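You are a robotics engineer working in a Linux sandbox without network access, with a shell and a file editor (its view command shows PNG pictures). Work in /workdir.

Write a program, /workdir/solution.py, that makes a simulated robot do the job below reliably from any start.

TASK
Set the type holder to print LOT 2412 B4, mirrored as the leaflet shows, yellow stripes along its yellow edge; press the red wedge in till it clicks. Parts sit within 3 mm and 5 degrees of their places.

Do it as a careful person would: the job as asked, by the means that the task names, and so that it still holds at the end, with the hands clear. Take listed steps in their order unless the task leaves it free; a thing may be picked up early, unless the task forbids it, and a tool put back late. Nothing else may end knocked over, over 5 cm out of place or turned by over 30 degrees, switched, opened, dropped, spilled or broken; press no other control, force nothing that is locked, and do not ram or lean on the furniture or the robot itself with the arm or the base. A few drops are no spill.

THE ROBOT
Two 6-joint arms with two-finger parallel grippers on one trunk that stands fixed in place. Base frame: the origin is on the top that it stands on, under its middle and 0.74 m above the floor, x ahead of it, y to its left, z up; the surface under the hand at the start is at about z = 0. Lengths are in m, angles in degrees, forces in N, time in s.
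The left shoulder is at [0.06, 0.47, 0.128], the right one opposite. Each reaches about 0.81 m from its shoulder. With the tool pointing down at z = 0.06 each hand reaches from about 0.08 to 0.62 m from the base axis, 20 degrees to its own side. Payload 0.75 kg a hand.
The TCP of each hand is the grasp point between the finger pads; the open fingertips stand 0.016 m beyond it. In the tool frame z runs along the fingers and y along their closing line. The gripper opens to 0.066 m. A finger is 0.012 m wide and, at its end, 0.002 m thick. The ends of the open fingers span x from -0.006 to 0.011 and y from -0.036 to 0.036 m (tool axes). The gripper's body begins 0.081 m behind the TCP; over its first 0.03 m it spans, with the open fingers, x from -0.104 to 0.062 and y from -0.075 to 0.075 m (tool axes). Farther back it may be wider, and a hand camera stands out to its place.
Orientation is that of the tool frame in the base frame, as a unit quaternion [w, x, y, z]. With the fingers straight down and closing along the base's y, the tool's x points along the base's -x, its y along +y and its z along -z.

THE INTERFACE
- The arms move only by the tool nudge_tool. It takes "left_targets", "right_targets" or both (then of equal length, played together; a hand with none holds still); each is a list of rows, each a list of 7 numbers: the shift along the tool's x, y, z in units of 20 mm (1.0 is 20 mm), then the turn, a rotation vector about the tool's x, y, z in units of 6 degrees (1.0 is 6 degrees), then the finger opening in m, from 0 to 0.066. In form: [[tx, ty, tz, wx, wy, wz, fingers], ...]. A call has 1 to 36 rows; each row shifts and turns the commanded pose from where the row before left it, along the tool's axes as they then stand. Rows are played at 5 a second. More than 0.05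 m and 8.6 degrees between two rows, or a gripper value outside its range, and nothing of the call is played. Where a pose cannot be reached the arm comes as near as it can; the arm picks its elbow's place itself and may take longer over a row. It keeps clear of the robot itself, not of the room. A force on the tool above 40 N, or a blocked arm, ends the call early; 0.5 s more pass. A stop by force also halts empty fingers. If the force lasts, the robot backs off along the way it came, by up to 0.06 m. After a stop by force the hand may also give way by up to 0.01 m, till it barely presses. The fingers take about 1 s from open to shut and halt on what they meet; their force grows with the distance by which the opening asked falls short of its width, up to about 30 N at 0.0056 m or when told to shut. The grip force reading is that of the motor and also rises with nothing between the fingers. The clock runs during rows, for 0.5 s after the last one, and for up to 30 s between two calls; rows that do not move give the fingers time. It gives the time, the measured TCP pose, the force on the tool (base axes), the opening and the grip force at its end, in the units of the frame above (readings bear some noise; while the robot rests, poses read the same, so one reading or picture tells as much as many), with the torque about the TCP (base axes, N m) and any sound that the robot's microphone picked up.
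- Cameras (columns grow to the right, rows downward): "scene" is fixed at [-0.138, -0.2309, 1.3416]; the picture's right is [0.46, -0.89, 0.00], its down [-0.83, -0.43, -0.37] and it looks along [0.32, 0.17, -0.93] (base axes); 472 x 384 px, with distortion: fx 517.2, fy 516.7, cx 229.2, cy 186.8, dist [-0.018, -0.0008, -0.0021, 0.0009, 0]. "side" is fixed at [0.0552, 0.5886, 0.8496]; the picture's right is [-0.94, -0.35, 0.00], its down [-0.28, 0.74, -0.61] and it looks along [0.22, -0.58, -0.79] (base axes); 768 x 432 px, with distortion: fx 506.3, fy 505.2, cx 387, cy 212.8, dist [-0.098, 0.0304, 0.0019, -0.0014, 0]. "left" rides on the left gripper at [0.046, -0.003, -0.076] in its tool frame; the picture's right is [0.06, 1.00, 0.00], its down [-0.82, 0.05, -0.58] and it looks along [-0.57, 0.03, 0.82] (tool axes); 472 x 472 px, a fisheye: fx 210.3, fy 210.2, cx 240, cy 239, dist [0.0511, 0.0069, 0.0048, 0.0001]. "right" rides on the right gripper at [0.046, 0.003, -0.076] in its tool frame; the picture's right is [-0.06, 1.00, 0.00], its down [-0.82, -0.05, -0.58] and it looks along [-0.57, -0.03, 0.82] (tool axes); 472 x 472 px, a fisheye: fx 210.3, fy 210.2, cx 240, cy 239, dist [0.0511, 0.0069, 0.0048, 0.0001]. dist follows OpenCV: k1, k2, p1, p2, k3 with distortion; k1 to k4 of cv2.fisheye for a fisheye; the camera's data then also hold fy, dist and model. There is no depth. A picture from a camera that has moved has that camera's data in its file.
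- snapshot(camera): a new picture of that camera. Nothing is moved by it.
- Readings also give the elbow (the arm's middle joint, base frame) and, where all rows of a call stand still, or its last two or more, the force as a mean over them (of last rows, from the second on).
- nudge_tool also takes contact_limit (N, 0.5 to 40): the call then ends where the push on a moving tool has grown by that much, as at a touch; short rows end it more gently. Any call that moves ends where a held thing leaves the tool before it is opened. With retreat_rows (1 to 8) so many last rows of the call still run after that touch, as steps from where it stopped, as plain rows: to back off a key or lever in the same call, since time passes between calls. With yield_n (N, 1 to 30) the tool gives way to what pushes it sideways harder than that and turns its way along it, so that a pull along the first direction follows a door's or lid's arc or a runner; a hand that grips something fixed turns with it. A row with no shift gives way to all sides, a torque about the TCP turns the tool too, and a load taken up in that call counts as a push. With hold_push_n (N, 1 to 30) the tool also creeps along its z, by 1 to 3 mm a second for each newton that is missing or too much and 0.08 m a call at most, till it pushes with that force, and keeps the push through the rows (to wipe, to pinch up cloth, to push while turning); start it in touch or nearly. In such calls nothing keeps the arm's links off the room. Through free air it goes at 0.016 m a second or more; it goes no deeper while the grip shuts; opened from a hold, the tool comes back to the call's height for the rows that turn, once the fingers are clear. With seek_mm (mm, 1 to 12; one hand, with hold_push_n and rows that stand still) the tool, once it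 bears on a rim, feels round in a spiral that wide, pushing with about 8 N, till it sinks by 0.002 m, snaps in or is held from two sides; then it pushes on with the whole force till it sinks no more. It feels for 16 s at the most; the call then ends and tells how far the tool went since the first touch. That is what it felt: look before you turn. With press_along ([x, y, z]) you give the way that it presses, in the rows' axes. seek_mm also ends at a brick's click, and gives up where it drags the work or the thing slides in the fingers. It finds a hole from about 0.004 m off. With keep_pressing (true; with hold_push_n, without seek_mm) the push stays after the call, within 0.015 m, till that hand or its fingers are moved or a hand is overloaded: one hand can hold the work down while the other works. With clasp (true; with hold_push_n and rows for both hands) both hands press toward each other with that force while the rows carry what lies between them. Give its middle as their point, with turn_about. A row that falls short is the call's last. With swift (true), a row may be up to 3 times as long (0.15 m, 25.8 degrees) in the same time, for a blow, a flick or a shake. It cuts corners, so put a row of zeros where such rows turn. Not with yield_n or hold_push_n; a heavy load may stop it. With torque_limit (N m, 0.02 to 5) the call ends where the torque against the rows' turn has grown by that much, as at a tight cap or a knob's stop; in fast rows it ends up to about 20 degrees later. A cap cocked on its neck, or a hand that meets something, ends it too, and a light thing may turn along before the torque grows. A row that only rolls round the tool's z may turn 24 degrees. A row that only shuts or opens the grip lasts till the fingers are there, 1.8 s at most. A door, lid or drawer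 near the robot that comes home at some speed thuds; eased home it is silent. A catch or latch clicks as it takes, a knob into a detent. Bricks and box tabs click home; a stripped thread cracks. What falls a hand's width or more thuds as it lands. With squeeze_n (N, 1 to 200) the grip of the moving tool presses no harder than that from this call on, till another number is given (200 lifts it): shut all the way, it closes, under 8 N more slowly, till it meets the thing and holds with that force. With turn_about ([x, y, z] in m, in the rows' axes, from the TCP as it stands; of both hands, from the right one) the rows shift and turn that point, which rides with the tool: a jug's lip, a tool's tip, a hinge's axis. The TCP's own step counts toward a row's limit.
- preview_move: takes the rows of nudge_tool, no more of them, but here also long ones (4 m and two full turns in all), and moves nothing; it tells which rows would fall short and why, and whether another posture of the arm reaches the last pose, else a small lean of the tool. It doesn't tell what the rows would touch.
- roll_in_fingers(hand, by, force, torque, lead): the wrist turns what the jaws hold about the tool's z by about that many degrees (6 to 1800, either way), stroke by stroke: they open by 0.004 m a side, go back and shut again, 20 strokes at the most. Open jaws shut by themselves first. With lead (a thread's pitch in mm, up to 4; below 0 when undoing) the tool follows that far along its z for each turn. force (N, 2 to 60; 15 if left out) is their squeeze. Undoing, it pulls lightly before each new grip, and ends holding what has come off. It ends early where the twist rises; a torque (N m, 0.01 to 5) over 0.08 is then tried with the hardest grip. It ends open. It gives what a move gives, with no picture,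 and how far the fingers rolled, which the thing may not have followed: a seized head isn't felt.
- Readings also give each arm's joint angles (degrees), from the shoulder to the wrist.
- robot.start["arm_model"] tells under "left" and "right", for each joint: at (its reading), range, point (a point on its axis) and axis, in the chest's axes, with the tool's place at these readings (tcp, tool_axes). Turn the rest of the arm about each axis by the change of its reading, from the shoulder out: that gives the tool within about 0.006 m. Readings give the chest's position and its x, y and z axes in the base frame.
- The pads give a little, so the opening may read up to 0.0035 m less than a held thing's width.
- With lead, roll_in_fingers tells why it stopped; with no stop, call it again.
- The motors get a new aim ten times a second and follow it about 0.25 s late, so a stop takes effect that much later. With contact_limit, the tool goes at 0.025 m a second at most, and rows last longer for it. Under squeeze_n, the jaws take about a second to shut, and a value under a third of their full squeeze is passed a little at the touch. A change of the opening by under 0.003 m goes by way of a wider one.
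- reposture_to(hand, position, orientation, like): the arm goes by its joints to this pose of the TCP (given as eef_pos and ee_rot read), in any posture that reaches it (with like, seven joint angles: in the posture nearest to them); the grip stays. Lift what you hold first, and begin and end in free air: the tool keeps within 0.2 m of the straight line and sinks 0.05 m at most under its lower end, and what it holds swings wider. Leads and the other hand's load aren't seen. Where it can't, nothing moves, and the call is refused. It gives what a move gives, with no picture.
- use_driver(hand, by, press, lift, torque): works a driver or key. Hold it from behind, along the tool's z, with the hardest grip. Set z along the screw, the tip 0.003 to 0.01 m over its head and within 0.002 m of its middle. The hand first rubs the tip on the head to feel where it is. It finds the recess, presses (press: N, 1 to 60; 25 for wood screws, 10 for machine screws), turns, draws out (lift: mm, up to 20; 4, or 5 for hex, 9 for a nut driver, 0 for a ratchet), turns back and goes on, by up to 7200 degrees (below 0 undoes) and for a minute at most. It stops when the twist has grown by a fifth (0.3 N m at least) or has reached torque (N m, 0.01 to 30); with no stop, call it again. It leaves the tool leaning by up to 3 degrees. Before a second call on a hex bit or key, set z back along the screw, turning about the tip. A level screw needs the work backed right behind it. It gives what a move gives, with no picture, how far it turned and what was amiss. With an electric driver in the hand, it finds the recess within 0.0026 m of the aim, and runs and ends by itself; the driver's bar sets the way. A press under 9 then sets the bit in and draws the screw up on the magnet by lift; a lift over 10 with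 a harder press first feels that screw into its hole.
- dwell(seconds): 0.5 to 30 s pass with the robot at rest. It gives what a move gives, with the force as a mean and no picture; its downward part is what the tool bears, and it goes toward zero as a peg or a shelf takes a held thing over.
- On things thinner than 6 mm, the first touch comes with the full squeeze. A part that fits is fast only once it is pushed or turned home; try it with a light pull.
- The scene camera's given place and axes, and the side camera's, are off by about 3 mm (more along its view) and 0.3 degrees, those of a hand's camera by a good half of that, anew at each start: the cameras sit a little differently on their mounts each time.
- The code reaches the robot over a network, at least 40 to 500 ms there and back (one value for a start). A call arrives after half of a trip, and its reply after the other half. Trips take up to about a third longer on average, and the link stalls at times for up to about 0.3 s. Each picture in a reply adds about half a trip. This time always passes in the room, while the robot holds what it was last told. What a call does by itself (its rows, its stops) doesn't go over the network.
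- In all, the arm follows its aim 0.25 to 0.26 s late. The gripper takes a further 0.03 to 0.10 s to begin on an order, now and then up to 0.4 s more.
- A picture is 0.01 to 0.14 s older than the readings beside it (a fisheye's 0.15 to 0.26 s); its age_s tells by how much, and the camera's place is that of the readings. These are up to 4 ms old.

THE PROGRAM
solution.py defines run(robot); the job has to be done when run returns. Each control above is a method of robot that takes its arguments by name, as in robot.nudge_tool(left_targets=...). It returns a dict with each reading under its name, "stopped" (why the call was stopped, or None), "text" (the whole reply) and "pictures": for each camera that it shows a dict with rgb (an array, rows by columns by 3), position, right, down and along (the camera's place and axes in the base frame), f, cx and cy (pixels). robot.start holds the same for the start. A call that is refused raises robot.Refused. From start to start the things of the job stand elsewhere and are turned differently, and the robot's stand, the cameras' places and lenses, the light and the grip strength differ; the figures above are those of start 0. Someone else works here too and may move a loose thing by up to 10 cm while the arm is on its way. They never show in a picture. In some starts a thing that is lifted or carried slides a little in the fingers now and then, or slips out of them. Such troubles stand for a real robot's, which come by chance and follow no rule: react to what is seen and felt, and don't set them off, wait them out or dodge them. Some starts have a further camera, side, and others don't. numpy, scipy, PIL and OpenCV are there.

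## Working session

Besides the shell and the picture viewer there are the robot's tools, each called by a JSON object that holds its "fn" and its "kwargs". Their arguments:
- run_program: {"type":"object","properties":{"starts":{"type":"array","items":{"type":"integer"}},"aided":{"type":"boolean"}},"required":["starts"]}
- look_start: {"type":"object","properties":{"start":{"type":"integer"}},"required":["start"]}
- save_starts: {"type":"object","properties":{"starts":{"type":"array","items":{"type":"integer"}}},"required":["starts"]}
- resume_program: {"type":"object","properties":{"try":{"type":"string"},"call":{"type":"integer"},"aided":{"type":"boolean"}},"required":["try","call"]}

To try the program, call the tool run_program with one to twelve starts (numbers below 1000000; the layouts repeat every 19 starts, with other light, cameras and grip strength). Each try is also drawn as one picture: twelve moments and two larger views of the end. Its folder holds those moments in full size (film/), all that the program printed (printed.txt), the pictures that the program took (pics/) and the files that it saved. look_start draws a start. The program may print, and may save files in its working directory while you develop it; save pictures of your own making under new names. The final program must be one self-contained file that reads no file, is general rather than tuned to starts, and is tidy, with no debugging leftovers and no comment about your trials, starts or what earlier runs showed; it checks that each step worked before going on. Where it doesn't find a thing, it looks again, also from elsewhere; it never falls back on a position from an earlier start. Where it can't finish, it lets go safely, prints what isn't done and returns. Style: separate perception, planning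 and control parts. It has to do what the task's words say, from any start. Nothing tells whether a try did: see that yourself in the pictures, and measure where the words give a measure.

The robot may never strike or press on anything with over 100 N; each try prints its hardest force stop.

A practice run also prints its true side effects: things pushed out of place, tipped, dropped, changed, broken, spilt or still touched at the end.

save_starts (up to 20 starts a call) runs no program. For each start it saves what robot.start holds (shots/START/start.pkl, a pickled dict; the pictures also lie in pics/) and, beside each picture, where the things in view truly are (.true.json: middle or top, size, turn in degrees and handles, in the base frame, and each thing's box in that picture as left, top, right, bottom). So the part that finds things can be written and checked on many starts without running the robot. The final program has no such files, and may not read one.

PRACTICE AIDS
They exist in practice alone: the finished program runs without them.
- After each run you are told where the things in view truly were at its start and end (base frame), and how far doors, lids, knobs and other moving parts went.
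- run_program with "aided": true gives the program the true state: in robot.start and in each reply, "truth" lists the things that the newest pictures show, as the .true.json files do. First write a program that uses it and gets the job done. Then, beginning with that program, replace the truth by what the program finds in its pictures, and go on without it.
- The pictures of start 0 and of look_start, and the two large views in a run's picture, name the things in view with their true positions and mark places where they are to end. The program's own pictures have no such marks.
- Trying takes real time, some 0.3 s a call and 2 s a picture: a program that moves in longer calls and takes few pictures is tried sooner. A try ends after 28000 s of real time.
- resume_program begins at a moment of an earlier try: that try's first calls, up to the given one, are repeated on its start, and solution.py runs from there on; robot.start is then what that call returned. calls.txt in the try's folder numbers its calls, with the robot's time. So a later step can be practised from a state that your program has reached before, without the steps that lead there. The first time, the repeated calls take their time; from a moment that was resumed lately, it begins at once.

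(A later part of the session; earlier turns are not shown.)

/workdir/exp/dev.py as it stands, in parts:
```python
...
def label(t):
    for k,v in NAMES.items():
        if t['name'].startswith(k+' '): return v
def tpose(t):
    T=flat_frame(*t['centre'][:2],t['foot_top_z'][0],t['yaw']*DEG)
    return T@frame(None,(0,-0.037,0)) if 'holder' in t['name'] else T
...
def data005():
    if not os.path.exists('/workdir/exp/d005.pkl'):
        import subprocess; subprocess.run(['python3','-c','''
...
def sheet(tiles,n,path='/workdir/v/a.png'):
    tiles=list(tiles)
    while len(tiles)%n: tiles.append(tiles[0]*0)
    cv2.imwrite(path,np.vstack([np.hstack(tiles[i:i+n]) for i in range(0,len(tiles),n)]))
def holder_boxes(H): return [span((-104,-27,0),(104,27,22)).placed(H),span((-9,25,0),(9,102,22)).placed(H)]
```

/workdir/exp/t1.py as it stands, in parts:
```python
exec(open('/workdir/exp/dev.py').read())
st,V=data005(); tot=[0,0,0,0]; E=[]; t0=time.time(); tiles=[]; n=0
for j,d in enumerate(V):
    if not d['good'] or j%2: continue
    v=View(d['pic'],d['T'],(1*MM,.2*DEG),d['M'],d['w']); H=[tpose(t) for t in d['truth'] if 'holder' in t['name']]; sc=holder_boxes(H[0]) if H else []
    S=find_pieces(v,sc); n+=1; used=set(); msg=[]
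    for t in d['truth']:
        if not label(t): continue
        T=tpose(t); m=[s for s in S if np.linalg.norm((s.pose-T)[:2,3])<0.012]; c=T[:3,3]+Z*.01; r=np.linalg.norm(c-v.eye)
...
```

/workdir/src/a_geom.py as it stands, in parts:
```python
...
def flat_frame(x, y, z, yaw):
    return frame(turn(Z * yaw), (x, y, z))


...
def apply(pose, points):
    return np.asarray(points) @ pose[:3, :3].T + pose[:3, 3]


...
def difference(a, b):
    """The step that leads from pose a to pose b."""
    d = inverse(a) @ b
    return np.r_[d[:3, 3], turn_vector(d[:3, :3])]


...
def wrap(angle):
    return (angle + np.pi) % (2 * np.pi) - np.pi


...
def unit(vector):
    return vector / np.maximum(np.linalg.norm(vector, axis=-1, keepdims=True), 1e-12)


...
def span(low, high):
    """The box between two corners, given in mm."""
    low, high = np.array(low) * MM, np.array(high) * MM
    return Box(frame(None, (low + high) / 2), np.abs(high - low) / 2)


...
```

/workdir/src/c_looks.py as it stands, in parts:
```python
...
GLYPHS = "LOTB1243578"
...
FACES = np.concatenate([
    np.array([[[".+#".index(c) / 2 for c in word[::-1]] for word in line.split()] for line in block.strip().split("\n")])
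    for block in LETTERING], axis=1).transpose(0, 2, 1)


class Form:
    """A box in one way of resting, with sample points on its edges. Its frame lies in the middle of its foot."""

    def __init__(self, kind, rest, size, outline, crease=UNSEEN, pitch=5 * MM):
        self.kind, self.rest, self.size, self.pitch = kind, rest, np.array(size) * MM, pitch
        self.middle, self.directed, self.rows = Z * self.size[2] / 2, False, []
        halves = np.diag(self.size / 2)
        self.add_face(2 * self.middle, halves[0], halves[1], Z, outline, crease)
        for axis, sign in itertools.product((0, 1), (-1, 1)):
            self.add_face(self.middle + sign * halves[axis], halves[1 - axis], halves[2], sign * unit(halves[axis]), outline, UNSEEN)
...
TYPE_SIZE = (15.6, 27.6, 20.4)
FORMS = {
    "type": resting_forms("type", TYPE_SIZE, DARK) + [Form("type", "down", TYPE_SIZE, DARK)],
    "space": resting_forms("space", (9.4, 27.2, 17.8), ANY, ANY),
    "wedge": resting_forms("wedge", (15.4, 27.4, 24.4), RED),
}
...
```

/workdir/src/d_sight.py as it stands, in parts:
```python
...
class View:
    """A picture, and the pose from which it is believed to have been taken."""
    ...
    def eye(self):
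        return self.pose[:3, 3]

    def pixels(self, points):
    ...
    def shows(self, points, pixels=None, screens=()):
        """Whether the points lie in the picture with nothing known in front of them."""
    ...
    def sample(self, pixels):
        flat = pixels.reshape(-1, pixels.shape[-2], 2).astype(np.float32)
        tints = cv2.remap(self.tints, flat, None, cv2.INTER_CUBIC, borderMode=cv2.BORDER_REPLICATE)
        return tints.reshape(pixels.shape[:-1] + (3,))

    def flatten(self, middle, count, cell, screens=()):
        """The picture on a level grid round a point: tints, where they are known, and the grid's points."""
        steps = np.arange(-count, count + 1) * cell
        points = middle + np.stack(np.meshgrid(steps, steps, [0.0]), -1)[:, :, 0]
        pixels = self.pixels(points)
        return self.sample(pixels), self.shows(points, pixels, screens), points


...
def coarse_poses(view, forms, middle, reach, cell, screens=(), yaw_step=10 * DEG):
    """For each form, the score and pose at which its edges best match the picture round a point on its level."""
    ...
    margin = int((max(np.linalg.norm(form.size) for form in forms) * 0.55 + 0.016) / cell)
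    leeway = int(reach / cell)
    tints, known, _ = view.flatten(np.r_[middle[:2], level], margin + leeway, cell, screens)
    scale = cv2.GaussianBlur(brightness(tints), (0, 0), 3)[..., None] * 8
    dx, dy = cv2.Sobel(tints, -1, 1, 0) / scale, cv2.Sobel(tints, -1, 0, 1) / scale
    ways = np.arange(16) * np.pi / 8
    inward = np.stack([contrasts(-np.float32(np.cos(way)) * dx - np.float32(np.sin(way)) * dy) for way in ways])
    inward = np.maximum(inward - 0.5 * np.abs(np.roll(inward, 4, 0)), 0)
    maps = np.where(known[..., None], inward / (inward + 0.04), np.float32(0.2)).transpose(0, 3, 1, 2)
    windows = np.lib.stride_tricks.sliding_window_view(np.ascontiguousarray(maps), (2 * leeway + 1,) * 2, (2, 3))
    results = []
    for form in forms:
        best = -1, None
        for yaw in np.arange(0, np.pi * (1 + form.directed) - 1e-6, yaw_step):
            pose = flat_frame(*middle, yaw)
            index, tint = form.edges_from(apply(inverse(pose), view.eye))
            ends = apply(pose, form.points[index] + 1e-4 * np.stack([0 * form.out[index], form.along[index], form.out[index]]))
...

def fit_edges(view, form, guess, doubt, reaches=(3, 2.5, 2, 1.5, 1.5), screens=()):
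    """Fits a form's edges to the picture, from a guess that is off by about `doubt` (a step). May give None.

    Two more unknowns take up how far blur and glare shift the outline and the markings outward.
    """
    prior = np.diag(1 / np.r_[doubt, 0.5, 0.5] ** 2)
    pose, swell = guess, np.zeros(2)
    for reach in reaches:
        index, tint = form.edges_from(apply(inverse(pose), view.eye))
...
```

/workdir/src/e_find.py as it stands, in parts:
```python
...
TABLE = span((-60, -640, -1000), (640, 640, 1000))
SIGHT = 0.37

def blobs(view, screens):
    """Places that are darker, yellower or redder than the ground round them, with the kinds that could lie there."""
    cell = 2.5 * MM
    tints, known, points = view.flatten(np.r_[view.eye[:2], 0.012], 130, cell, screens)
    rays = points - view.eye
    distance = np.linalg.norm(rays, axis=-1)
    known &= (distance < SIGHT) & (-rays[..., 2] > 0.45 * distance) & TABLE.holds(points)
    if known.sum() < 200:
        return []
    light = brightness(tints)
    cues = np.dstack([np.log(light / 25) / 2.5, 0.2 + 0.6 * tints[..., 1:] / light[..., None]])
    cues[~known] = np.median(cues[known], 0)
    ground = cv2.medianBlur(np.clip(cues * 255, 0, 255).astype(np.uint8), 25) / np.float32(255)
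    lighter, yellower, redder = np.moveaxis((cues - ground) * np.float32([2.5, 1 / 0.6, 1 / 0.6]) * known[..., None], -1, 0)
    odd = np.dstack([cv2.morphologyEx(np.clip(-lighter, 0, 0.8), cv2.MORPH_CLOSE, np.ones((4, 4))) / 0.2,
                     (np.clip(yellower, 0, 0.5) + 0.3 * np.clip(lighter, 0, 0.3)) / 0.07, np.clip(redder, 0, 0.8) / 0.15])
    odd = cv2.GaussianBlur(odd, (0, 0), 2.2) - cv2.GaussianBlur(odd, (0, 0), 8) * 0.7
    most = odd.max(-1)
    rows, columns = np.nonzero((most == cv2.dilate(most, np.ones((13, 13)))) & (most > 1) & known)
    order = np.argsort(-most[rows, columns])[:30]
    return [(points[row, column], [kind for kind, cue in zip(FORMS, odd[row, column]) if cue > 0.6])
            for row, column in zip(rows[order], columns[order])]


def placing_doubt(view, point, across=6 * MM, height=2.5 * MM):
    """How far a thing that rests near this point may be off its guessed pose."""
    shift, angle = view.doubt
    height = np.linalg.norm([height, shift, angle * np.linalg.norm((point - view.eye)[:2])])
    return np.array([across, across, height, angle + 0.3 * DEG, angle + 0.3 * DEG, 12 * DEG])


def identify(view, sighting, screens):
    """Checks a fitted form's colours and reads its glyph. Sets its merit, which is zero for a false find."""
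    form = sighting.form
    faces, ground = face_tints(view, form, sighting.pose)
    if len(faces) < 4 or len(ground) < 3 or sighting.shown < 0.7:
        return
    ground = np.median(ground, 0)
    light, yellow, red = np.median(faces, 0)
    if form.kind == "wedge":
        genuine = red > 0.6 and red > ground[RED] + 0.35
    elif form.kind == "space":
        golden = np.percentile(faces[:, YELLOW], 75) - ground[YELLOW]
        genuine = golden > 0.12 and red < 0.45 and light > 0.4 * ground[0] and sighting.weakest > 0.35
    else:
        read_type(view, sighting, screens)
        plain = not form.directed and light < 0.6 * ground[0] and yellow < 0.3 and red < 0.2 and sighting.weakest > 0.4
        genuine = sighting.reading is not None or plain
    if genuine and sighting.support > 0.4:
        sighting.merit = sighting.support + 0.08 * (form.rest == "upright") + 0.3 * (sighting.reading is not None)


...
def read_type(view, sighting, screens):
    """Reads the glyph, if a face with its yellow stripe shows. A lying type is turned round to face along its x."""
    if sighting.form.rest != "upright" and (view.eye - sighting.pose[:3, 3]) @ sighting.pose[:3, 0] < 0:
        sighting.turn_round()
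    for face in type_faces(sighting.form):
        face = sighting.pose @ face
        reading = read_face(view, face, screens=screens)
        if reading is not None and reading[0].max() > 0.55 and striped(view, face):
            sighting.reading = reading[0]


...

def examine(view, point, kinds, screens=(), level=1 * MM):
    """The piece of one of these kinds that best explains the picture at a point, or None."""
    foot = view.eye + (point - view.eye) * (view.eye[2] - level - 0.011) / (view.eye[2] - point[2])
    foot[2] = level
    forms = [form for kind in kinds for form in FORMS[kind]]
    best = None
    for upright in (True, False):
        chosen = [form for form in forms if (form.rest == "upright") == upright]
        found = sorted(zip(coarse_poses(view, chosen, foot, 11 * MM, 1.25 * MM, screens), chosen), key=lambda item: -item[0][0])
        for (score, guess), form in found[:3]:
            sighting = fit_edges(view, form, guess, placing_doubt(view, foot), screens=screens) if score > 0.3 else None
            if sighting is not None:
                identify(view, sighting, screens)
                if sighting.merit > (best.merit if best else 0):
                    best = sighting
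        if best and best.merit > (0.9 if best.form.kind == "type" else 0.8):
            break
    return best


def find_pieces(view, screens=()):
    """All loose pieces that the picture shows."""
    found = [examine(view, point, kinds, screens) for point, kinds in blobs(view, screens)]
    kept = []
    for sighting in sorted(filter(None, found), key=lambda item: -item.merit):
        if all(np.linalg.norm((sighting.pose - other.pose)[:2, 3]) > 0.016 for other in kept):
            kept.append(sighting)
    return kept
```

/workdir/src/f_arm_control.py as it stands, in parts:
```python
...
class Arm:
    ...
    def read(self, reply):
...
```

View /workdir/v/a.png

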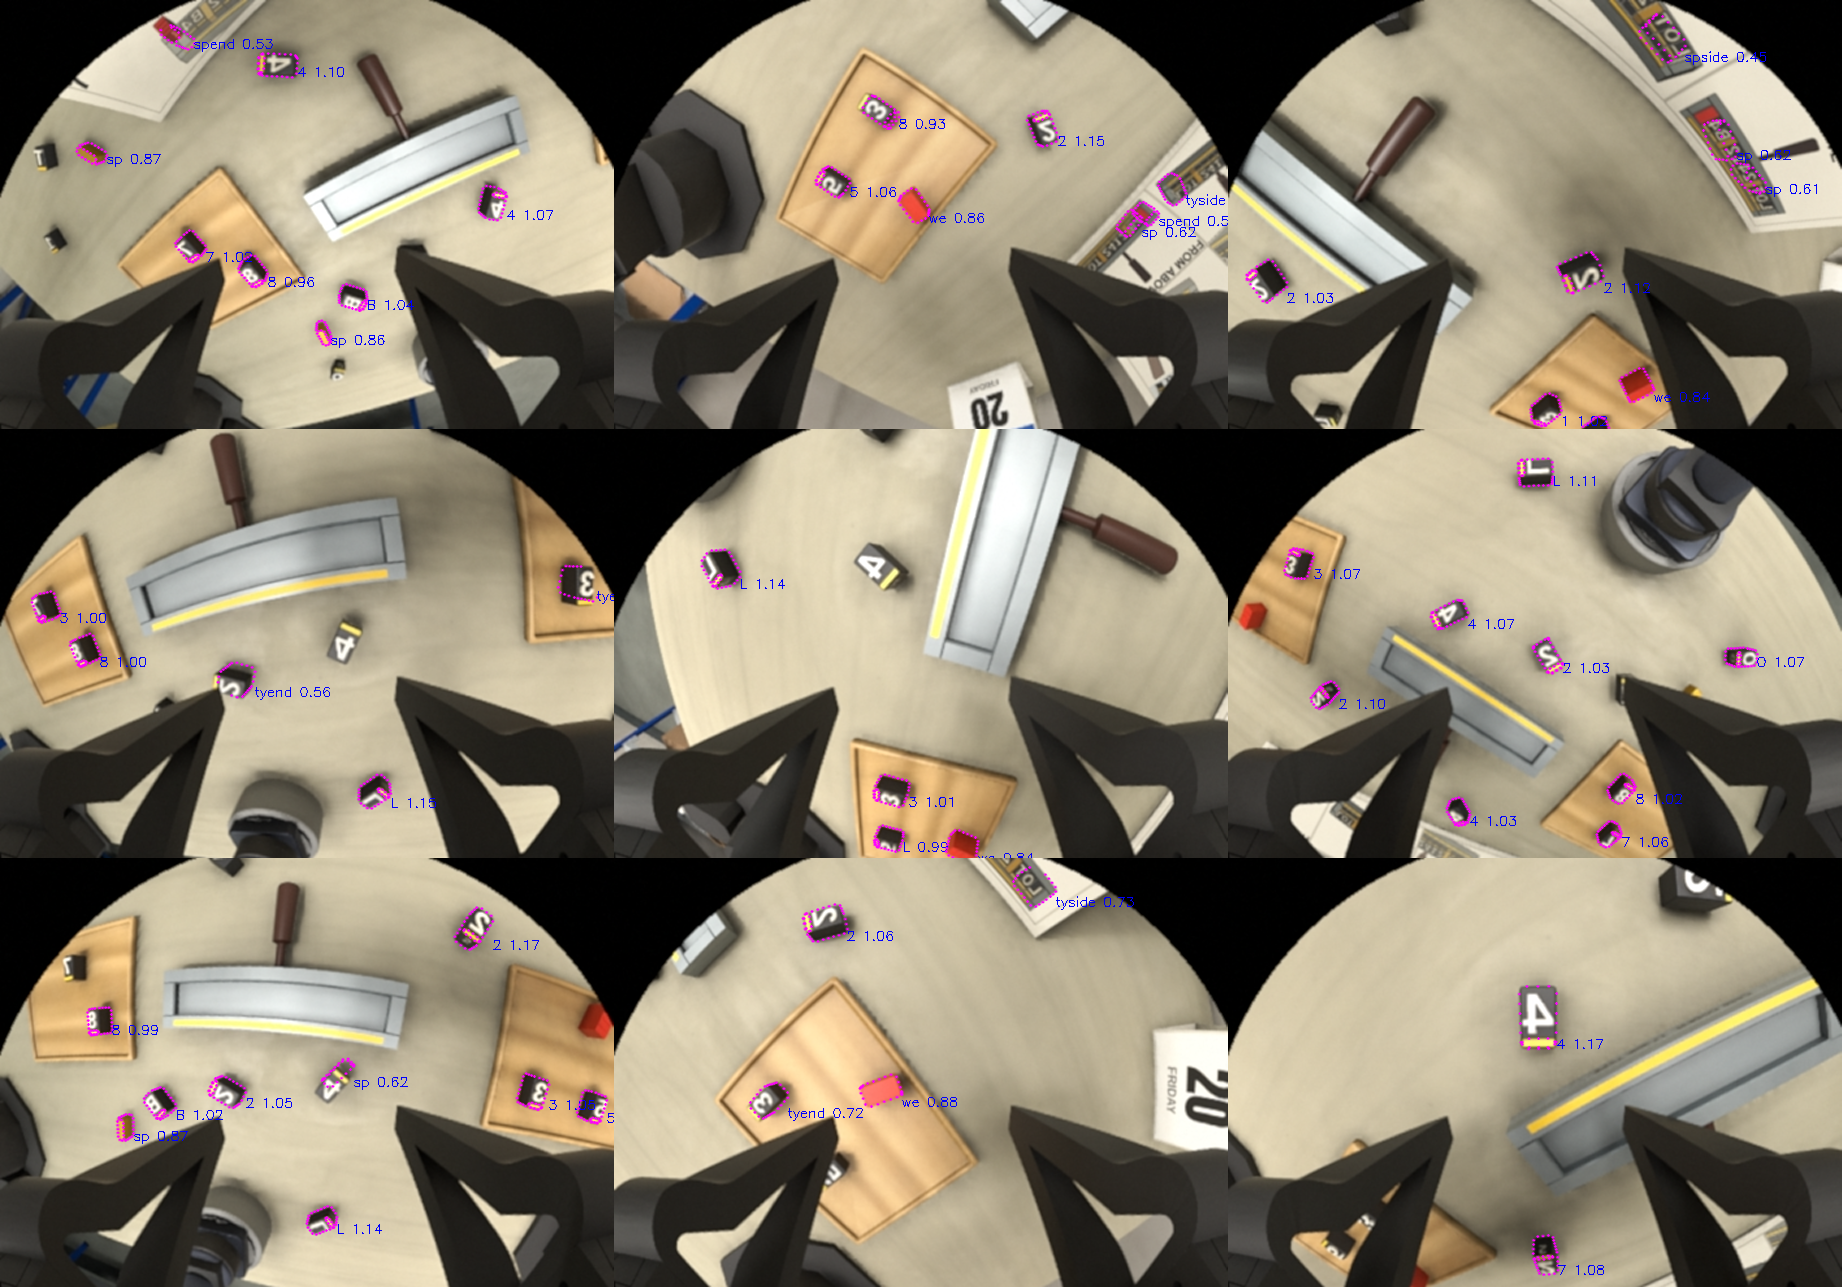

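```bash
cd /workdir; python3 - <<'E'
s=open('src/c_looks.py').read()
s=s.replace('''class Form:
''','''FACE_CELL = 1.5 * MM
FACE_YAWS = np.arange(36) * 10 * DEG


def turned_faces():
    """Lightness and yellowness of each glyph's face at each yaw, on a square of cells, and the cells that it covers."""
    stripe = np.pad(np.ones((4, 14, 1)), ((22, 0), (0, 0), (0, 0)))
    layers = np.dstack([np.pad(FACES, ((2, 6), (0, 0), (0, 0))) + 0.8 * stripe, 0.65 * stripe])
    layers = np.dstack([cv2.GaussianBlur(layers, (0, 0), 1.3), np.ones((26, 14))]).astype(np.float32)
    x, y = np.meshgrid(*[np.arange(-10, 11) * FACE_CELL / MM] * 2)
    patterns, covers = [], []
    for cos, sin in zip(np.cos(FACE_YAWS), np.sin(FACE_YAWS)):
        cells = cv2.remap(layers, np.float32(6.5 + cos * x + sin * y), np.float32(12.7 + sin * x - cos * y), cv2.INTER_NEAREST)
        cells = cells.reshape(x.size, -1).T
        cells, cover = cells[:-1], cells[-1]
        cells = (cells - cells.sum(1, keepdims=True) / cover.sum()) * cover
        patterns.append(unit(np.hstack([cells[:-1], np.tile(cells[-1], (len(GLYPHS), 1))])))
        covers.append(cover)
    return np.array(patterns), np.array(covers)


FACE_PATTERNS, FACE_COVERS = turned_faces()


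class Form:
''').replace('.transpose(0, 2, 1)\n\n\nFACE_CELL','.transpose(0, 2, 1)\nFACE_CELL')
open('src/c_looks.py','w').write(s)
s=open('src/d_sight.py').read()
s=s.replace('''def fit_edges(''','''def coarse_face(view, middle, reach):
    """The score and pose of the upright type whose face best matches the picture round a point on its level."""
    leeway = int(reach / FACE_CELL)
    tints = view.flatten(middle + Z * TYPE_SIZE[2] * MM, 10 + leeway, FACE_CELL)[0]
    windows = np.lib.stride_tricks.sliding_window_view(tints[..., :2] * np.float32([-1, 1]), (21, 21), (0, 1)).reshape(-1, 2, 21 * 21)
    scatter = ((windows ** 2) @ FACE_COVERS.T - (windows @ FACE_COVERS.T) ** 2 / FACE_COVERS.sum(1)).sum(1)
    match = windows.reshape(len(windows), -1) @ FACE_PATTERNS.reshape(-1, 2 * 21 * 21).T
    match = match.reshape(len(windows), len(FACE_YAWS), -1).max(2) / np.sqrt(np.maximum(scatter, 0) + 100 * FACE_COVERS.sum(1))
    row, column, yaw = np.unravel_index(match.argmax(), (2 * leeway + 1, 2 * leeway + 1, len(FACE_YAWS)))
    return match.max(), flat_frame(*middle + np.array([column - leeway, row - leeway, 0]) * FACE_CELL, FACE_YAWS[yaw])


def fit_edges(''').replace("inward / (inward + 0.04)","inward / (inward + 0.06)")
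open('src/d_sight.py','w').write(s)
s=open('src/e_find.py').read()
a=s.index('def examine('); b=s.index('def find_pieces(')
s=s[:a]+'''def examine(view, point, kinds, screens=(), level=1 * MM):
    """The piece of one of these kinds that best explains the picture at a point, or None."""
    foot = view.eye + (point - view.eye) * (view.eye[2] - level - 0.011) / (view.eye[2] - point[2])
    foot[2] = level

    def confirmed(form, guess):
        sighting = fit_edges(view, form, guess, placing_doubt(view, foot), screens=screens)
        if sighting is not None:
            identify(view, sighting, screens)
        return sighting if sighting is not None and sighting.merit > 0 else None

    if "type" in kinds:
        score, guess = coarse_face(view, foot, 14 * MM)
        sighting = confirmed(FORMS["type"][0], guess) if score > 0.65 else None
        if sighting is not None:
            return sighting
    forms = [form for kind in kinds for form in FORMS[kind] if not form.directed]
    guesses = sorted(zip(coarse_poses(view, forms, foot, 11 * MM, 1.25 * MM, screens), forms),
                     key=lambda item: -item[0][0] - 0.05 * (item[1].rest == "upright"))
    found = [confirmed(form, guess) for (score, guess), form in guesses[:3] if score > 0.3]
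    return max(filter(None, found), key=lambda item: item.merit, default=None)


'''+s[b:]
s=s.replace('''    odd = np.dstack([cv2.morphologyEx(np.clip(-lighter, 0, 0.8), cv2.MORPH_CLOSE, np.ones((4, 4))) / 0.2,
                     (np''','''    dark = cv2.morphologyEx(np.clip(-lighter, 0, 0.8), cv2.MORPH_CLOSE, np.ones((4, 4)))
    odd = np.dstack([(dark + np.clip(lighter, 0, 0.4)) / 0.15,
                     (np''')
open('src/e_find.py','w').write(s)
s=open('exp/t1.py').read()
s=s.replace("sc=holder_boxes(H[0]) if H else []","sc=holder_boxes(H[0] if H else H0)+[span((440,-330,0),(700,150,30))]").replace("for j,d in enumerate(V):","H0=[tpose(t) for t in V[0]['truth'] if 'holder' in t['name']][0]\nfor j,d in enumerate(V):").replace("for t in d['truth']:\n        if not label","for t in ALL:\n        if not label").replace("st,V=data005();","st,V=data005(); ALL=list({(t['name'],tuple(t['centre'])):t for d in V for t in d['truth']}.values());")
open('exp/t1.py','w').write(s)
E
python3 exp/t1.py
```

```text
4 ['WRONG 4->type down r=0.35 m=0.70']
6 ['MISS 2 r=0.34']
8 ['MISS 3 r=0.27']
10 ['WRONG 2->L upright r=0.28 m=0.87', 'WRONG 5->L upright r=0.34 m=0.84', 'WRONG 3->type down r=0.28 m=0.69']
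12 ['WRONG 2->type side r=0.24 m=0.73', 'WRONG 3->type end r=0.26 m=0.48', 'MISS 8 r=0.33', 'FALSE type end [0.29 0.18 0.  ] m=0.80']
14 ['WRONG L->type down r=0.28 m=0.77', 'MISS 4 r=0.19', 'WRONG 5->L upright r=0.32 m=0.98', 'WRONG 3->type side r=0.25 m=0.70']
16 ['MISS 2 r=0.36', 'WRONG 3->1 upright r=0.36 m=0.95', 'MISS 8 r=0.32']
18 ['WRONG 3->L upright r=0.32 m=0.80']
20 ['MISS 8 r=0.35']
24 ['WRONG 3->type end r=0.24 m=0.72']
28 ['MISS 2 r=0.23']
30 ['WRONG 8->type side r=0.23 m=0.63', 'WRONG 7->type side r=0.28 m=0.68']
34 ['WRONG 8->type side r=0.18 m=0.53']
38 ['MISS 2 r=0.16', 'WRONG 8->type side r=0.22 m=0.68']
40 ['MISS 2 r=0.19', 'WRONG B->type side r=0.21 m=0.69', 'WRONG 8->type down r=0.20 m=0.59']
48 ['WRONG O->type side r=0.29 m=0.63']
52 ['MISS O r=0.32', 'FALSE space upright [ 0.19  0.13 -0.  ] m=0.68']
54 ['WRONG T->type down r=0.33 m=0.73', 'MISS 4 r=0.33', 'WRONG 8->type down r=0.23 m=0.56']
56 ['MISS 8 r=0.29']
58 ['FALSE space upright [0.3  0.12 0.  ] m=0.68']
60 ['WRONG 2->type side r=0.36 m=0.66', 'WRONG 4->type down r=0.29 m=0.74', 'WRONG 8->type end r=0.26 m=0.78', 'MISS 7 r=0.24']
62 ['MISS T r=0.31', 'WRONG B->type down r=0.35 m=0.78']
64 ['WRONG 8->type down r=0.30 m=0.51']
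70 ['WRONG O->type side r=0.35 m=0.62']
72 ['MISS 8 r=0.28', 'FALSE space end [0.12 0.14 0.  ] m=0.64']
78 ['MISS 8 r=0.19']
82 ['WRONG 4->type side r=0.26 m=0.57', 'WRONG 7->type down r=0.27 m=0.62']
84 ['MISS 8 r=0.18', 'WRONG 7->type down r=0.23 m=0.74']
88 ['MISS T r=0.27']
92 ['WRONG 8->type side r=0.17 m=0.52']
94 ['WRONG 2->type down r=0.16 m=0.65', 'WRONG 8->type side r=0.21 m=0.71', 'MISS 7 r=0.24']
[139, 33, 20, 4] 1.0105656921863555
type 0.17 13 mean [-0.18  0.04 -0.51  0.13  0.76  0.66  0.66  0.96] sd [0.4  0.4  1.03 0.41] min [0.67 0.47 0.41 0.91]
type 0.27 40 mean [-0.13  0.31 -1.24  0.17  0.71  0.52  0.67  0.94] sd [0.84 1.16 1.64 1.05] min [0.58 0.24 0.43 0.65]
type 0.4 58 mean [ 0.2  -0.04 -0.86  0.41  0.69  0.47  0.67  0.92] sd [1.12 0.68 1.87 1.68] min [0.6  0.17 0.38 0.79]
space 0.17 2 mean [ 0.33 -0.07 -0.24 -0.46  0.85  0.81  0.    0.  ] sd [0.19 0.25 0.15 0.12] min [0.81 0.75 0.   0.  ]
space 0.27 4 mean [ 0.46  0.49  0.65 -0.22  0.78  0.73  0.    0.  ] sd [0.35 1.53 0.66 0.27] min [0.67 0.58 0.   0.  ]
space 0.4 13 mean [ 0.38 -0.25  0.42 -0.69  0.77  0.67  0.    0.  ] sd [0.96 2.14 0.74 1.39] min [0.71 0.5  0.   0.  ]
wedge 0.27 2 mean [-0.55  0.56 -4.07  0.64  0.77  0.6   0.    0.  ] sd [0.43 0.94 0.32 0.3 ] min [0.73 0.45 0.   0.  ]
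wedge 0.4 7 mean [ 0.57  0.86 -4.28  0.23  0.74  0.63  0.    0.  ] sd [3.38 1.04 0.34 1.36] min [0.7 0.5 0.  0. ]
```

```bash
cd /workdir; cat > exp/t2.py <<'E'
exec(open('/workdir/exp/dev.py').read())
st,V=data005(); ALL=list({(t['name'],tuple(t['centre'])):t for d in V for t in d['truth']}.values()); H0=[tpose(t) for t in ALL if 'holder' in t['name']][0]
R=[]
for j,d in enumerate(V):
    if not d['good'] or j%2: continue
    v=View(d['pic'],d['T'],(1*MM,.2*DEG),d['M'],d['w']); sc=holder_boxes(H0)+[span((440,-330,0),(700,150,30))]
    B=blobs(v,sc)
    for t in ALL:
        if label(t) not in list(GLYPHS): continue
        T=tpose(t); c=T[:3,3]+Z*.01; r=np.linalg.norm(c-v.eye)
        if not(v.shows(apply(T,np.array(list(itertools.product((-.008,.008),(-.014,.014),(0,.022))))),None,sc).all() and r<SIGHT-.01 and (v.eye-c)[2]>.5*r): continue
        p=min((b[0] for b in B),key=lambda p:np.linalg.norm(p-c)); s,g=coarse_face(v,np.r_[c[:2],.001],14*MM); e=difference(T,g); away=unit((c-v.eye)[:2])
        R.append((j,r,(v.eye-c)[2]/r,(p-c)[:2]@away/MM,np.linalg.norm((p-c)[:2])/MM,s,e[5]/DEG))
R=np.array(R); print(len(R)); print(np.percentile(R,[0,5,25,50,75,95,100],axis=0)); print(R[(np.abs(R[:,6])>15)|(R[:,5]<.65)|(R[:,4]>12)])
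E
python3 exp/t2.py
```

```text
143
[[   0.      0.13    0.5   -16.74    0.55    0.61 -179.  ]
 [   2.2     0.15    0.55  -15.18    3.1     0.74 -170.  ]
 [  16.      0.22    0.7   -11.35    5.13    0.8    -5.  ]
 [  48.      0.28    0.83   -6.27    7.58    0.84   -0.  ]
 [  65.      0.31    0.94   -2.16   11.55    0.86    4.  ]
 [  89.8     0.34    0.99    2.4    15.52    0.9    15.  ]
 [  94.      0.36    1.      7.76   17.07    0.93  180.  ]]
[[   2.      0.3     0.82  -12.86   13.18    0.84    2.  ]
 [   2.      0.31    0.79  -13.21   13.69    0.81   -0.  ]
 [   4.      0.35    0.73   -6.42    6.59    0.78   32.  ]
 [   6.      0.34    0.79  -11.34   12.36    0.75 -149.  ]
 [   8.      0.28    0.91   -9.36   12.73    0.86    5.  ]
 [   8.      0.27    0.98  -12.87   14.87    0.89   -5.  ]
 [  10.      0.28    0.64  -13.41   14.16    0.82   15.  ]
 [  12.      0.28    0.72  -12.25   12.27    0.83    1.  ]
 [  12.      0.2     0.98  -12.07   12.09    0.88    2.  ]
 [  12.      0.33    0.59    0.23    2.76    0.85 -160.  ]
 [  14.      0.28    0.62  -13.7    13.79    0.81 -169.  ]
 [  14.      0.19    0.93  -15.26   15.52    0.88    2.  ]
 [  14.      0.25    0.66   -7.64    8.75    0.85   15.  ]
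 [  16.      0.33    0.76  -12.57   13.75    0.74 -176.  ]
 [  16.      0.36    0.7   -14.14   14.33    0.65 -179.  ]
 [  16.      0.36    0.69   -6.21    8.4     0.82   15.  ]
 [  16.      0.32    0.77    0.41    4.8     0.86 -160.  ]
 [  18.      0.32    0.57   -3.81    5.74    0.84   15.  ]
 [  20.      0.3     0.77  -13.45   13.5     0.83    1.  ]
 [  20.      0.24    0.98  -13.6    13.71    0.89    2.  ]
 [  20.      0.31    0.75   -8.76    9.5     0.81 -170.  ]
 [  20.      0.29    0.8    -5.86    7.77    0.84   15.  ]
 [  20.      0.35    0.66   -1.41    4.23    0.85 -160.  ]
 [  24.      0.24    0.88  -12.71   13.52    0.88    5.  ]
 [  28.      0.23    0.58  -12.75   13.04    0.61 -179.  ]
 [  30.      0.23    0.58    2.31    4.05    0.84 -160.  ]
 [  34.      0.18    0.71    1.7     5.26    0.82 -160.  ]
 [  38.      0.22    0.58   -1.62    3.84    0.82 -160.  ]
 [  40.      0.19    0.69  -12.33   12.33    0.8    25.  ]
 [  40.      0.21    0.61  -13.02   13.76    0.75   -0.  ]
 [  50.      0.29    0.75  -14.02   14.07    0.76   -6.  ]
 [  50.      0.24    0.91  -15.64   15.66    0.86   -0.  ]
 [  52.      0.32    0.76  -15.22   15.39    0.71 -176.  ]
 [  54.      0.33    0.68   -9.09    9.29    0.79 -152.  ]
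 [  56.      0.32    0.87  -14.35   14.38    0.77   25.  ]
 [  56.      0.32    0.88  -14.23   14.75    0.84   -0.  ]
 [  56.      0.29    0.95  -11.52   16.05    0.89   -0.  ]
 [  58.      0.31    0.72  -12.76   12.78    0.83    2.  ]
 [  58.      0.33    0.67   -8.22    9.22    0.79 -132.  ]
 [  60.      0.24    0.96  -15.9    15.95    0.93   -0.  ]
 [  62.      0.31    0.57  -14.57   15.51    0.78  174.  ]
 [  64.      0.3     0.9   -16.74   17.07    0.88   -0.  ]
 [  64.      0.28    0.98  -12.11   12.2     0.91   -0.  ]
 [  66.      0.33    0.81  -14.88   15.4     0.73    4.  ]
 [  70.      0.35    0.54  -13.94   14.72    0.61  164.  ]
 [  70.      0.25    0.73   -8.85    9.42    0.81 -170.  ]
 [  72.      0.35    0.78  -16.66   16.73    0.73    5.  ]
 [  72.      0.33    0.83  -16.29   16.37    0.83   -0.  ]
 [  72.      0.28    0.96  -15.76   15.78    0.91   -0.  ]
 [  78.      0.19    0.68   -4.76    5.9     0.63  170.  ]
 [  82.      0.26    0.51  -10.07   10.08    0.77 -112.  ]
 [  82.      0.21    0.62   -0.44    2.46    0.77 -170.  ]
 [  84.      0.18    0.72   -2.07    2.33    0.77  180.  ]
 [  84.      0.23    0.55    1.78    2.07    0.81 -170.  ]
 [  88.      0.27    0.54   -7.08    7.08    0.81 -176.  ]
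 [  92.      0.17    0.71    0.22    5.01    0.8  -160.  ]
 [  94.      0.24    0.5     0.7     3.81    0.75 -160.  ]]
```

```bash
cd /workdir; cat > exp/t3.py <<'E'
exec(open('/workdir/exp/dev.py').read())
st,V=data005(); ALL=list({(t['name'],tuple(t['centre'])):t for d in V for t in d['truth']}.values()); H0=[tpose(t) for t in ALL if 'holder' in t['name']][0]
tiles=[]; INV=np.linalg.inv(np.vstack([TINTS[0],TINTS[1],TINTS[2]]))
for j,d in enumerate(V):
    if not d['good'] or j%2: continue
    v=View(d['pic'],d['T'],(1*MM,.2*DEG),d['M'],d['w']); sc=holder_boxes(H0)+[span((440,-330,0),(700,150,30))]
    for t in ALL:
        if label(t) not in list(GLYPHS): continue
        T=tpose(t); c=T[:3,3]+Z*.01; r=np.linalg.norm(c-v.eye)
        if not(v.shows(apply(T,np.array(list(itertools.product((-.008,.008),(-.014,.014),(0,.022))))),None,sc).all() and r<SIGHT-.01 and (v.eye-c)[2]>.5*r): continue
        s,g=coarse_face(v,np.r_[c[:2],.001],14*MM); e=difference(T,g)
        if abs(e[5])>20*DEG:
            x,y=np.meshgrid(np.arange(-25,25,.3),np.arange(25,-25,-.3)); P=apply(T,np.dstack([x,y,x*0+20.4])*MM); im=np.clip(v.sample(v.pixels(P))@INV.T,0,255).astype(np.uint8)[...,::-1].copy(); cv2.putText(im,f'{j} {label(t)} {r:.2f} {(v.eye-c)[2]/r:.2f}',(2,12),0,.45,(255,0,0)); tiles.append(im)
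sheet(tiles,10)
E
python3 exp/t3.py
```

```text
(no output)
```

View /workdir/v/a.png

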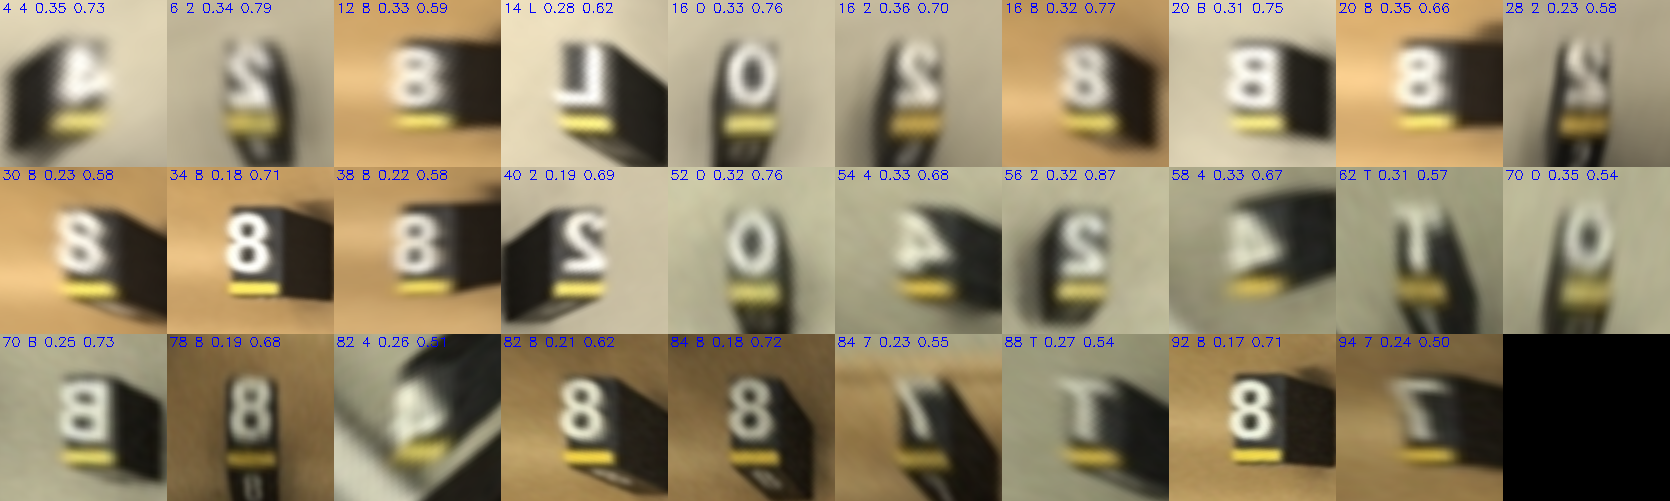

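```bash
cd /workdir; cat > exp/t4.py <<'E'
exec(open('/workdir/exp/dev.py').read())
st,V=data005(); ALL=list({(t['name'],tuple(t['centre'])):t for d in V for t in d['truth']}.values()); H0=[tpose(t) for t in ALL if 'holder' in t['name']][0]
P=[]; N=[]; rng=np.random.default_rng(0)
for j,d in enumerate(V):
    if not d['good']: continue
    v=View(d['pic'],d['T'],(1*MM,.2*DEG),d['M'],d['w']); sc=holder_boxes(H0)+[span((440,-330,0),(700,150,30))]
    for t in ALL:
        if not label(t): continue
        T=tpose(t); c=T[:3,3]+Z*.01; r=np.linalg.norm(c-v.eye)
        if not(v.shows(apply(T,np.array(list(itertools.product((-.008,.008),(-.014,.014),(0,.022))))),None,sc).all() and r<SIGHT-.01 and (v.eye-c)[2]>.5*r): continue
        P.append((v.flatten(np.r_[c[:2],.0214],21,FACE_CELL)[0],t['yaw']*DEG,label(t) in list(GLYPHS),r,(v.eye-c)[2]/r))
n=441; PL=unit(FACE_PATTERNS[...,:n]); PY=unit(FACE_PATTERNS[:,0,n:])
def run(k,mode,fl):
    R=[]
    for tints,yaw,real,r,sl in P:
        im=tints[...,:2]*np.float32([-1,1])
        if k: im=cv2.morphologyEx(im,cv2.MORPH_TOPHAT,cv2.getStructuringElement(cv2.MORPH_ELLIPSE,(k,k)))
        w=np.lib.stride_tricks.sliding_window_view(im,(21,21),(0,1)).reshape(-1,2,n); sc=np.maximum((w**2)@FACE_COVERS.T-(w@FACE_COVERS.T)**2/FACE_COVERS.sum(1),0); sc=np.sqrt(sc+fl**2*FACE_COVERS.sum(1))
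        a=(w[:,0]@PL.reshape(-1,n).T).reshape(len(w),36,-1).max(2)/sc[:,0]; b=w[:,1]@PY.T/sc[:,1]
        m={'sum':(a+b)/2,'min':np.minimum(a,b),'2':(2*a+b)/3}[mode]; i=np.unravel_index(m.argmax(),m.shape); R.append((real,abs(wrap(FACE_YAWS[i[1]]-yaw))<20*DEG,m.max(),r,sl))
    R=np.array(R); g=R[:,0]>0; print(k,mode,fl,'bad',(R[g,1]==0).sum(),'of',g.sum(),'near bad',((R[:,1]==0)&g&(R[:,3]<.3)&(R[:,4]>.65)).sum(),'score',np.percentile(R[g,2],[0,5,50]),'neg',np.percentile(R[~g,2],[50,90,100]))
for k in(0,7,9,13):
    for mode in('sum','2'):
        for fl in(3,10): run(k,mode,fl)
E
python3 exp/t4.py
```

```text
0 sum 3 bad 38 of 266 near bad 8 score [0.65 0.79 0.87] neg [0.69 0.77 0.78]
0 sum 10 bad 21 of 266 near bad 4 score [0.58 0.72 0.84] neg [0.6  0.71 0.74]
0 2 3 bad 64 of 266 near bad 17 score [0.64 0.77 0.86] neg [0.66 0.73 0.8 ]
0 2 10 bad 42 of 266 near bad 10 score [0.56 0.7  0.83] neg [0.6  0.66 0.71]
7 sum 3 bad 8 of 266 near bad 1 score [0.63 0.69 0.82] neg [0.61 0.72 0.73]
7 sum 10 bad 8 of 266 near bad 1 score [0.45 0.52 0.75] neg [0.42 0.58 0.68]
7 2 3 bad 12 of 266 near bad 2 score [0.55 0.66 0.79] neg [0.57 0.65 0.68]
7 2 10 bad 12 of 266 near bad 2 score [0.44 0.56 0.73] neg [0.34 0.56 0.6 ]
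9 sum 3 bad 8 of 266 near bad 1 score [0.65 0.71 0.82] neg [0.64 0.74 0.74]
9 sum 10 bad 9 of 266 near bad 2 score [0.47 0.54 0.76] neg [0.48 0.65 0.72]
9 2 3 bad 8 of 266 near bad 3 score [0.58 0.67 0.8 ] neg [0.58 0.66 0.67]
9 2 10 bad 11 of 266 near bad 3 score [0.47 0.58 0.75] neg [0.4  0.6  0.63]
13 sum 3 bad 7 of 266 near bad 1 score [0.66 0.73 0.83] neg [0.67 0.75 0.76]
13 sum 10 bad 8 of 266 near bad 2 score [0.5  0.56 0.77] neg [0.52 0.69 0.72]
13 2 3 bad 15 of 266 near bad 7 score [0.63 0.68 0.8 ] neg [0.6  0.66 0.69]
13 2 10 bad 14 of 266 near bad 6 score [0.53 0.6  0.76] neg [0.44 0.61 0.64]
```

```bash
cd /workdir; python3 - <<'E'
s=open('src/c_looks.py').read()
s=s.replace('''        patterns.append(unit(np.hstack([cells[:-1], np.tile(cells[-1], (len(GLYPHS), 1))])))
''','''        patterns.append(unit(cells))
''').replace('"""Lightness and yellowness of each glyph\'s face at each yaw, on a square of cells, and the cells that it covers."""','"""For each yaw, on a square of cells: each glyph\'s lightness, then the stripe\'s yellowness; and the face\'s cells."""').replace("0.65 * stripe","stripe")
open('src/c_looks.py','w').write(s)
s=open('src/d_sight.py').read()
a=s.index('def coarse_face('); b=s.index('def fit_edges(')
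s=s[:a]+'''def coarse_faces(view, middle, reach):
    """Scores and poses of the two upright types, turned differently, whose faces best match the picture round a point."""
    leeway = int(reach / FACE_CELL)
    tints = view.flatten(middle + Z * TYPE_SIZE[2] * MM, 10 + leeway, FACE_CELL)[0]
    strokes = cv2.morphologyEx(tints[..., :2] * np.float32([-1, 1]), cv2.MORPH_TOPHAT, cv2.getStructuringElement(cv2.MORPH_ELLIPSE, (9, 9)))
    windows = np.lib.stride_tricks.sliding_window_view(strokes, (21, 21), (0, 1)).reshape(-1, 2, 21 * 21).swapaxes(0, 1).copy()
    count = FACE_COVERS.sum(1)
    scatter = np.sqrt(np.maximum(windows ** 2 @ FACE_COVERS.T - (windows @ FACE_COVERS.T) ** 2 / count, 0) + 16 * count)
    glyph = (windows[0] @ FACE_PATTERNS[:, :-1].reshape(-1, 21 * 21).T).reshape(-1, len(FACE_YAWS), len(GLYPHS)).max(2)
    match = (glyph / scatter[0] + windows[1] @ FACE_PATTERNS[:, -1].T / scatter[1]) / 2
    for _ in range(2):
        row, column, yaw = np.unravel_index(match.argmax(), (2 * leeway + 1, 2 * leeway + 1, len(FACE_YAWS)))
        yield match.max(), flat_frame(*middle + np.array([column - leeway, row - leeway, 0]) * FACE_CELL, FACE_YAWS[yaw])
        match[:, np.abs(wrap(FACE_YAWS - FACE_YAWS[yaw])) < 45 * DEG] = 0


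'''+s[b:]
open('src/d_sight.py','w').write(s)
s=open('src/e_find.py').read()
s=s.replace('''    if "type" in kinds:
        score, guess = coarse_face(view, foot, 14 * MM)
        sighting = confirmed(FORMS["type"][0], guess) if score > 0.65 else None
        if sighting is not None:
            return sighting
''','''    found = []
    for score, guess in coarse_faces(view, foot, 17 * MM) if "type" in kinds else ():
        found.append(confirmed(FORMS["type"][0], guess) if score > 0.6 else None)
        if found[-1] and found[-1].reading.max() > 0.85:
            return found[-1]
''').replace("    found = [confirmed(form, guess) for (score","    found += [confirmed(form, guess) for (score").replace("np.ones((4, 4))","np.ones((5, 5))").replace("reading[0].max() > 0.55","reading[0].max() > 0.7").replace("0.45 * distance","0.52 * distance").replace("SIGHT = 0.37","SIGHT = 0.35").replace("foot, 11 * MM, 1.25 * MM","foot, 12 * MM, 1.25 * MM")
s=s.replace("sighting.merit = sighting.support + 0.08 * (form.rest == \"upright\") + 0.3 * (sighting.reading is not None)","sighting.merit = sighting.support + 0.08 * (form.rest == \"upright\")\n        sighting.merit += 0 if sighting.reading is None else sighting.reading.max() - 0.6")
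open('src/e_find.py','w').write(s)
s=open('exp/t1.py').read().replace(">.5*r",">.57*r"); open('exp/t1.py','w').write(s)
E
python3 exp/t1.py; python3 -m cProfile -s tottime exp/t1.py | grep -A22 tottime | cut -c1-150
```

```text
6 ['WRONG 2->type side r=0.34 m=0.62']
10 ['MISS 2 r=0.28', 'WRONG 5->L upright r=0.34 m=0.83']
12 ['WRONG 2->type side r=0.24 m=0.74', 'WRONG 3->type end r=0.26 m=0.48', 'MISS 8 r=0.33']
14 ['WRONG 5->L upright r=0.32 m=0.81']
28 ['MISS 2 r=0.23']
30 ['MISS 8 r=0.23']
40 ['WRONG B->type side r=0.21 m=0.69', 'WRONG 8->type down r=0.20 m=0.59']
50 ['WRONG 2->space upright r=0.27 m=0.80']
58 ['FALSE space upright [0.3  0.12 0.  ] m=0.68']
60 ['WRONG 2->type side r=0.36 m=0.65', 'WRONG 8->type down r=0.26 m=0.83', 'FALSE space end [0.34 0.14 0.  ] m=0.48']
70 ['WRONG O->type side r=0.35 m=0.62']
72 ['FALSE space end [0.12 0.14 0.  ] m=0.64']
78 ['FALSE space side [0.2  0.29 0.  ] m=0.48']
82 ['WRONG 8->type side r=0.21 m=0.54']
84 ['WRONG O->type end r=0.19 m=0.71']
[167, 13, 4, 4] 0.8141316115856171
type 0.17 15 mean [-0.3   0.04 -0.43  0.07  0.75  0.64  0.66  0.95] sd [0.51 0.37 0.95 0.47] min [0.67 0.39 0.41 0.89]
type 0.27 54 mean [-0.18  0.29 -1.57  0.3   0.7   0.49  0.67  0.92] sd [1.14 1.29 1.84 1.36] min [0.57 0.16 0.43 0.74]
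type 0.4 71 mean [ 0.3  -0.19 -1.05  0.46  0.69  0.48  0.68  0.91] sd [1.33 0.81 2.04 1.86] min [0.6  0.16 0.38 0.74]
space 0.17 2 mean [ 0.33 -0.07 -0.24 -0.46  0.85  0.81  0.    0.  ] sd [0.19 0.25 0.15 0.12] min [0.81 0.75 0.   0.  ]
space 0.27 4 mean [ 0.46  0.49  0.65 -0.22  0.78  0.73  0.    0.  ] sd [0.35 1.53 0.66 0.27] min [0.67 0.58 0.   0.  ]
space 0.4 12 mean [ 0.23  0.18  0.43 -0.7   0.76  0.66  0.    0.  ] sd [0.81 1.83 0.79 1.5 ] min [0.71 0.5  0.   0.  ]
wedge 0.27 2 mean [-0.55  0.56 -4.07  0.64  0.77  0.6   0.    0.  ] sd [0.43 0.94 0.32 0.3 ] min [0.73 0.45 0.   0.  ]
wedge 0.4 7 mean [ 0.38  0.77 -4.14  0.19  0.74  0.62  0.    0.  ] sd [3.09 0.87 0.13 1.31] min [0.7 0.5 0.  0. ]
   ncalls  tottime  percall  cumtime  percall filename:lineno(function)
      510    6.388    0.013   21.648    0.042 d_sight.py:102(coarse_poses)
   476260    6.127    0.000    6.127    0.000 {method 'reduce' of 'numpy.ufunc' objects}
     1483    2.473    0.002    4.744    0.003 d_sight.py:136(coarse_faces)
   186314    2.093    0.000    2.133    0.000 a_geom.py:40(apply)
    25539    1.639    0.000    4.691    0.000 a_geom.py:95(hides)
     1331    1.285    0.001   11.698    0.009 d_sight.py:152(fit_edges)
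    48336    1.100    0.000    2.946    0.000 c_looks.py:101(edges_from)
    51907    0.978    0.000    0.978    0.000 {Rodrigues}
    14808    0.972    0.000    2.992    0.000 d_sight.py:28(pixels)
   108759    0.959    0.000    2.984    0.000 _linalg.py:2623(norm)
    65032    0.936    0.000    1.030    0.000 shape_base.py:380(stack)
   109145    0.920    0.000    1.749    0.000 a_geom.py:36(inverse)
    41796    0.911    0.000    1.434    0.000 numeric.py:1002(tensordot)
    10617    0.893    0.000    0.893    0.000 {remap}
   178673    0.765    0.000    1.041    0.000 _twodim_base_impl.py:176(eye)
     6403    0.682    0.000    1.878    0.000 d_sight.py:190(edge_offsets)
    14563    0.657    0.000    1.956    0.000 d_sight.py:5(contrasts)
    33474    0.653    0.000    0.876    0.000 _index_tricks_impl.py:344(__getitem__)
    11227    0.600    0.000    8.199    0.001 d_sight.py:41(shows)
    11227    0.584    0.000    1.120    0.000 d_sight.py:76(behind_fingers)
    72037    0.577    0.000    1.801    0.000 a_geom.py:78(unit)
   170823    0.552    0.000    1.547    0.000 a_geom.py:24(frame)
```

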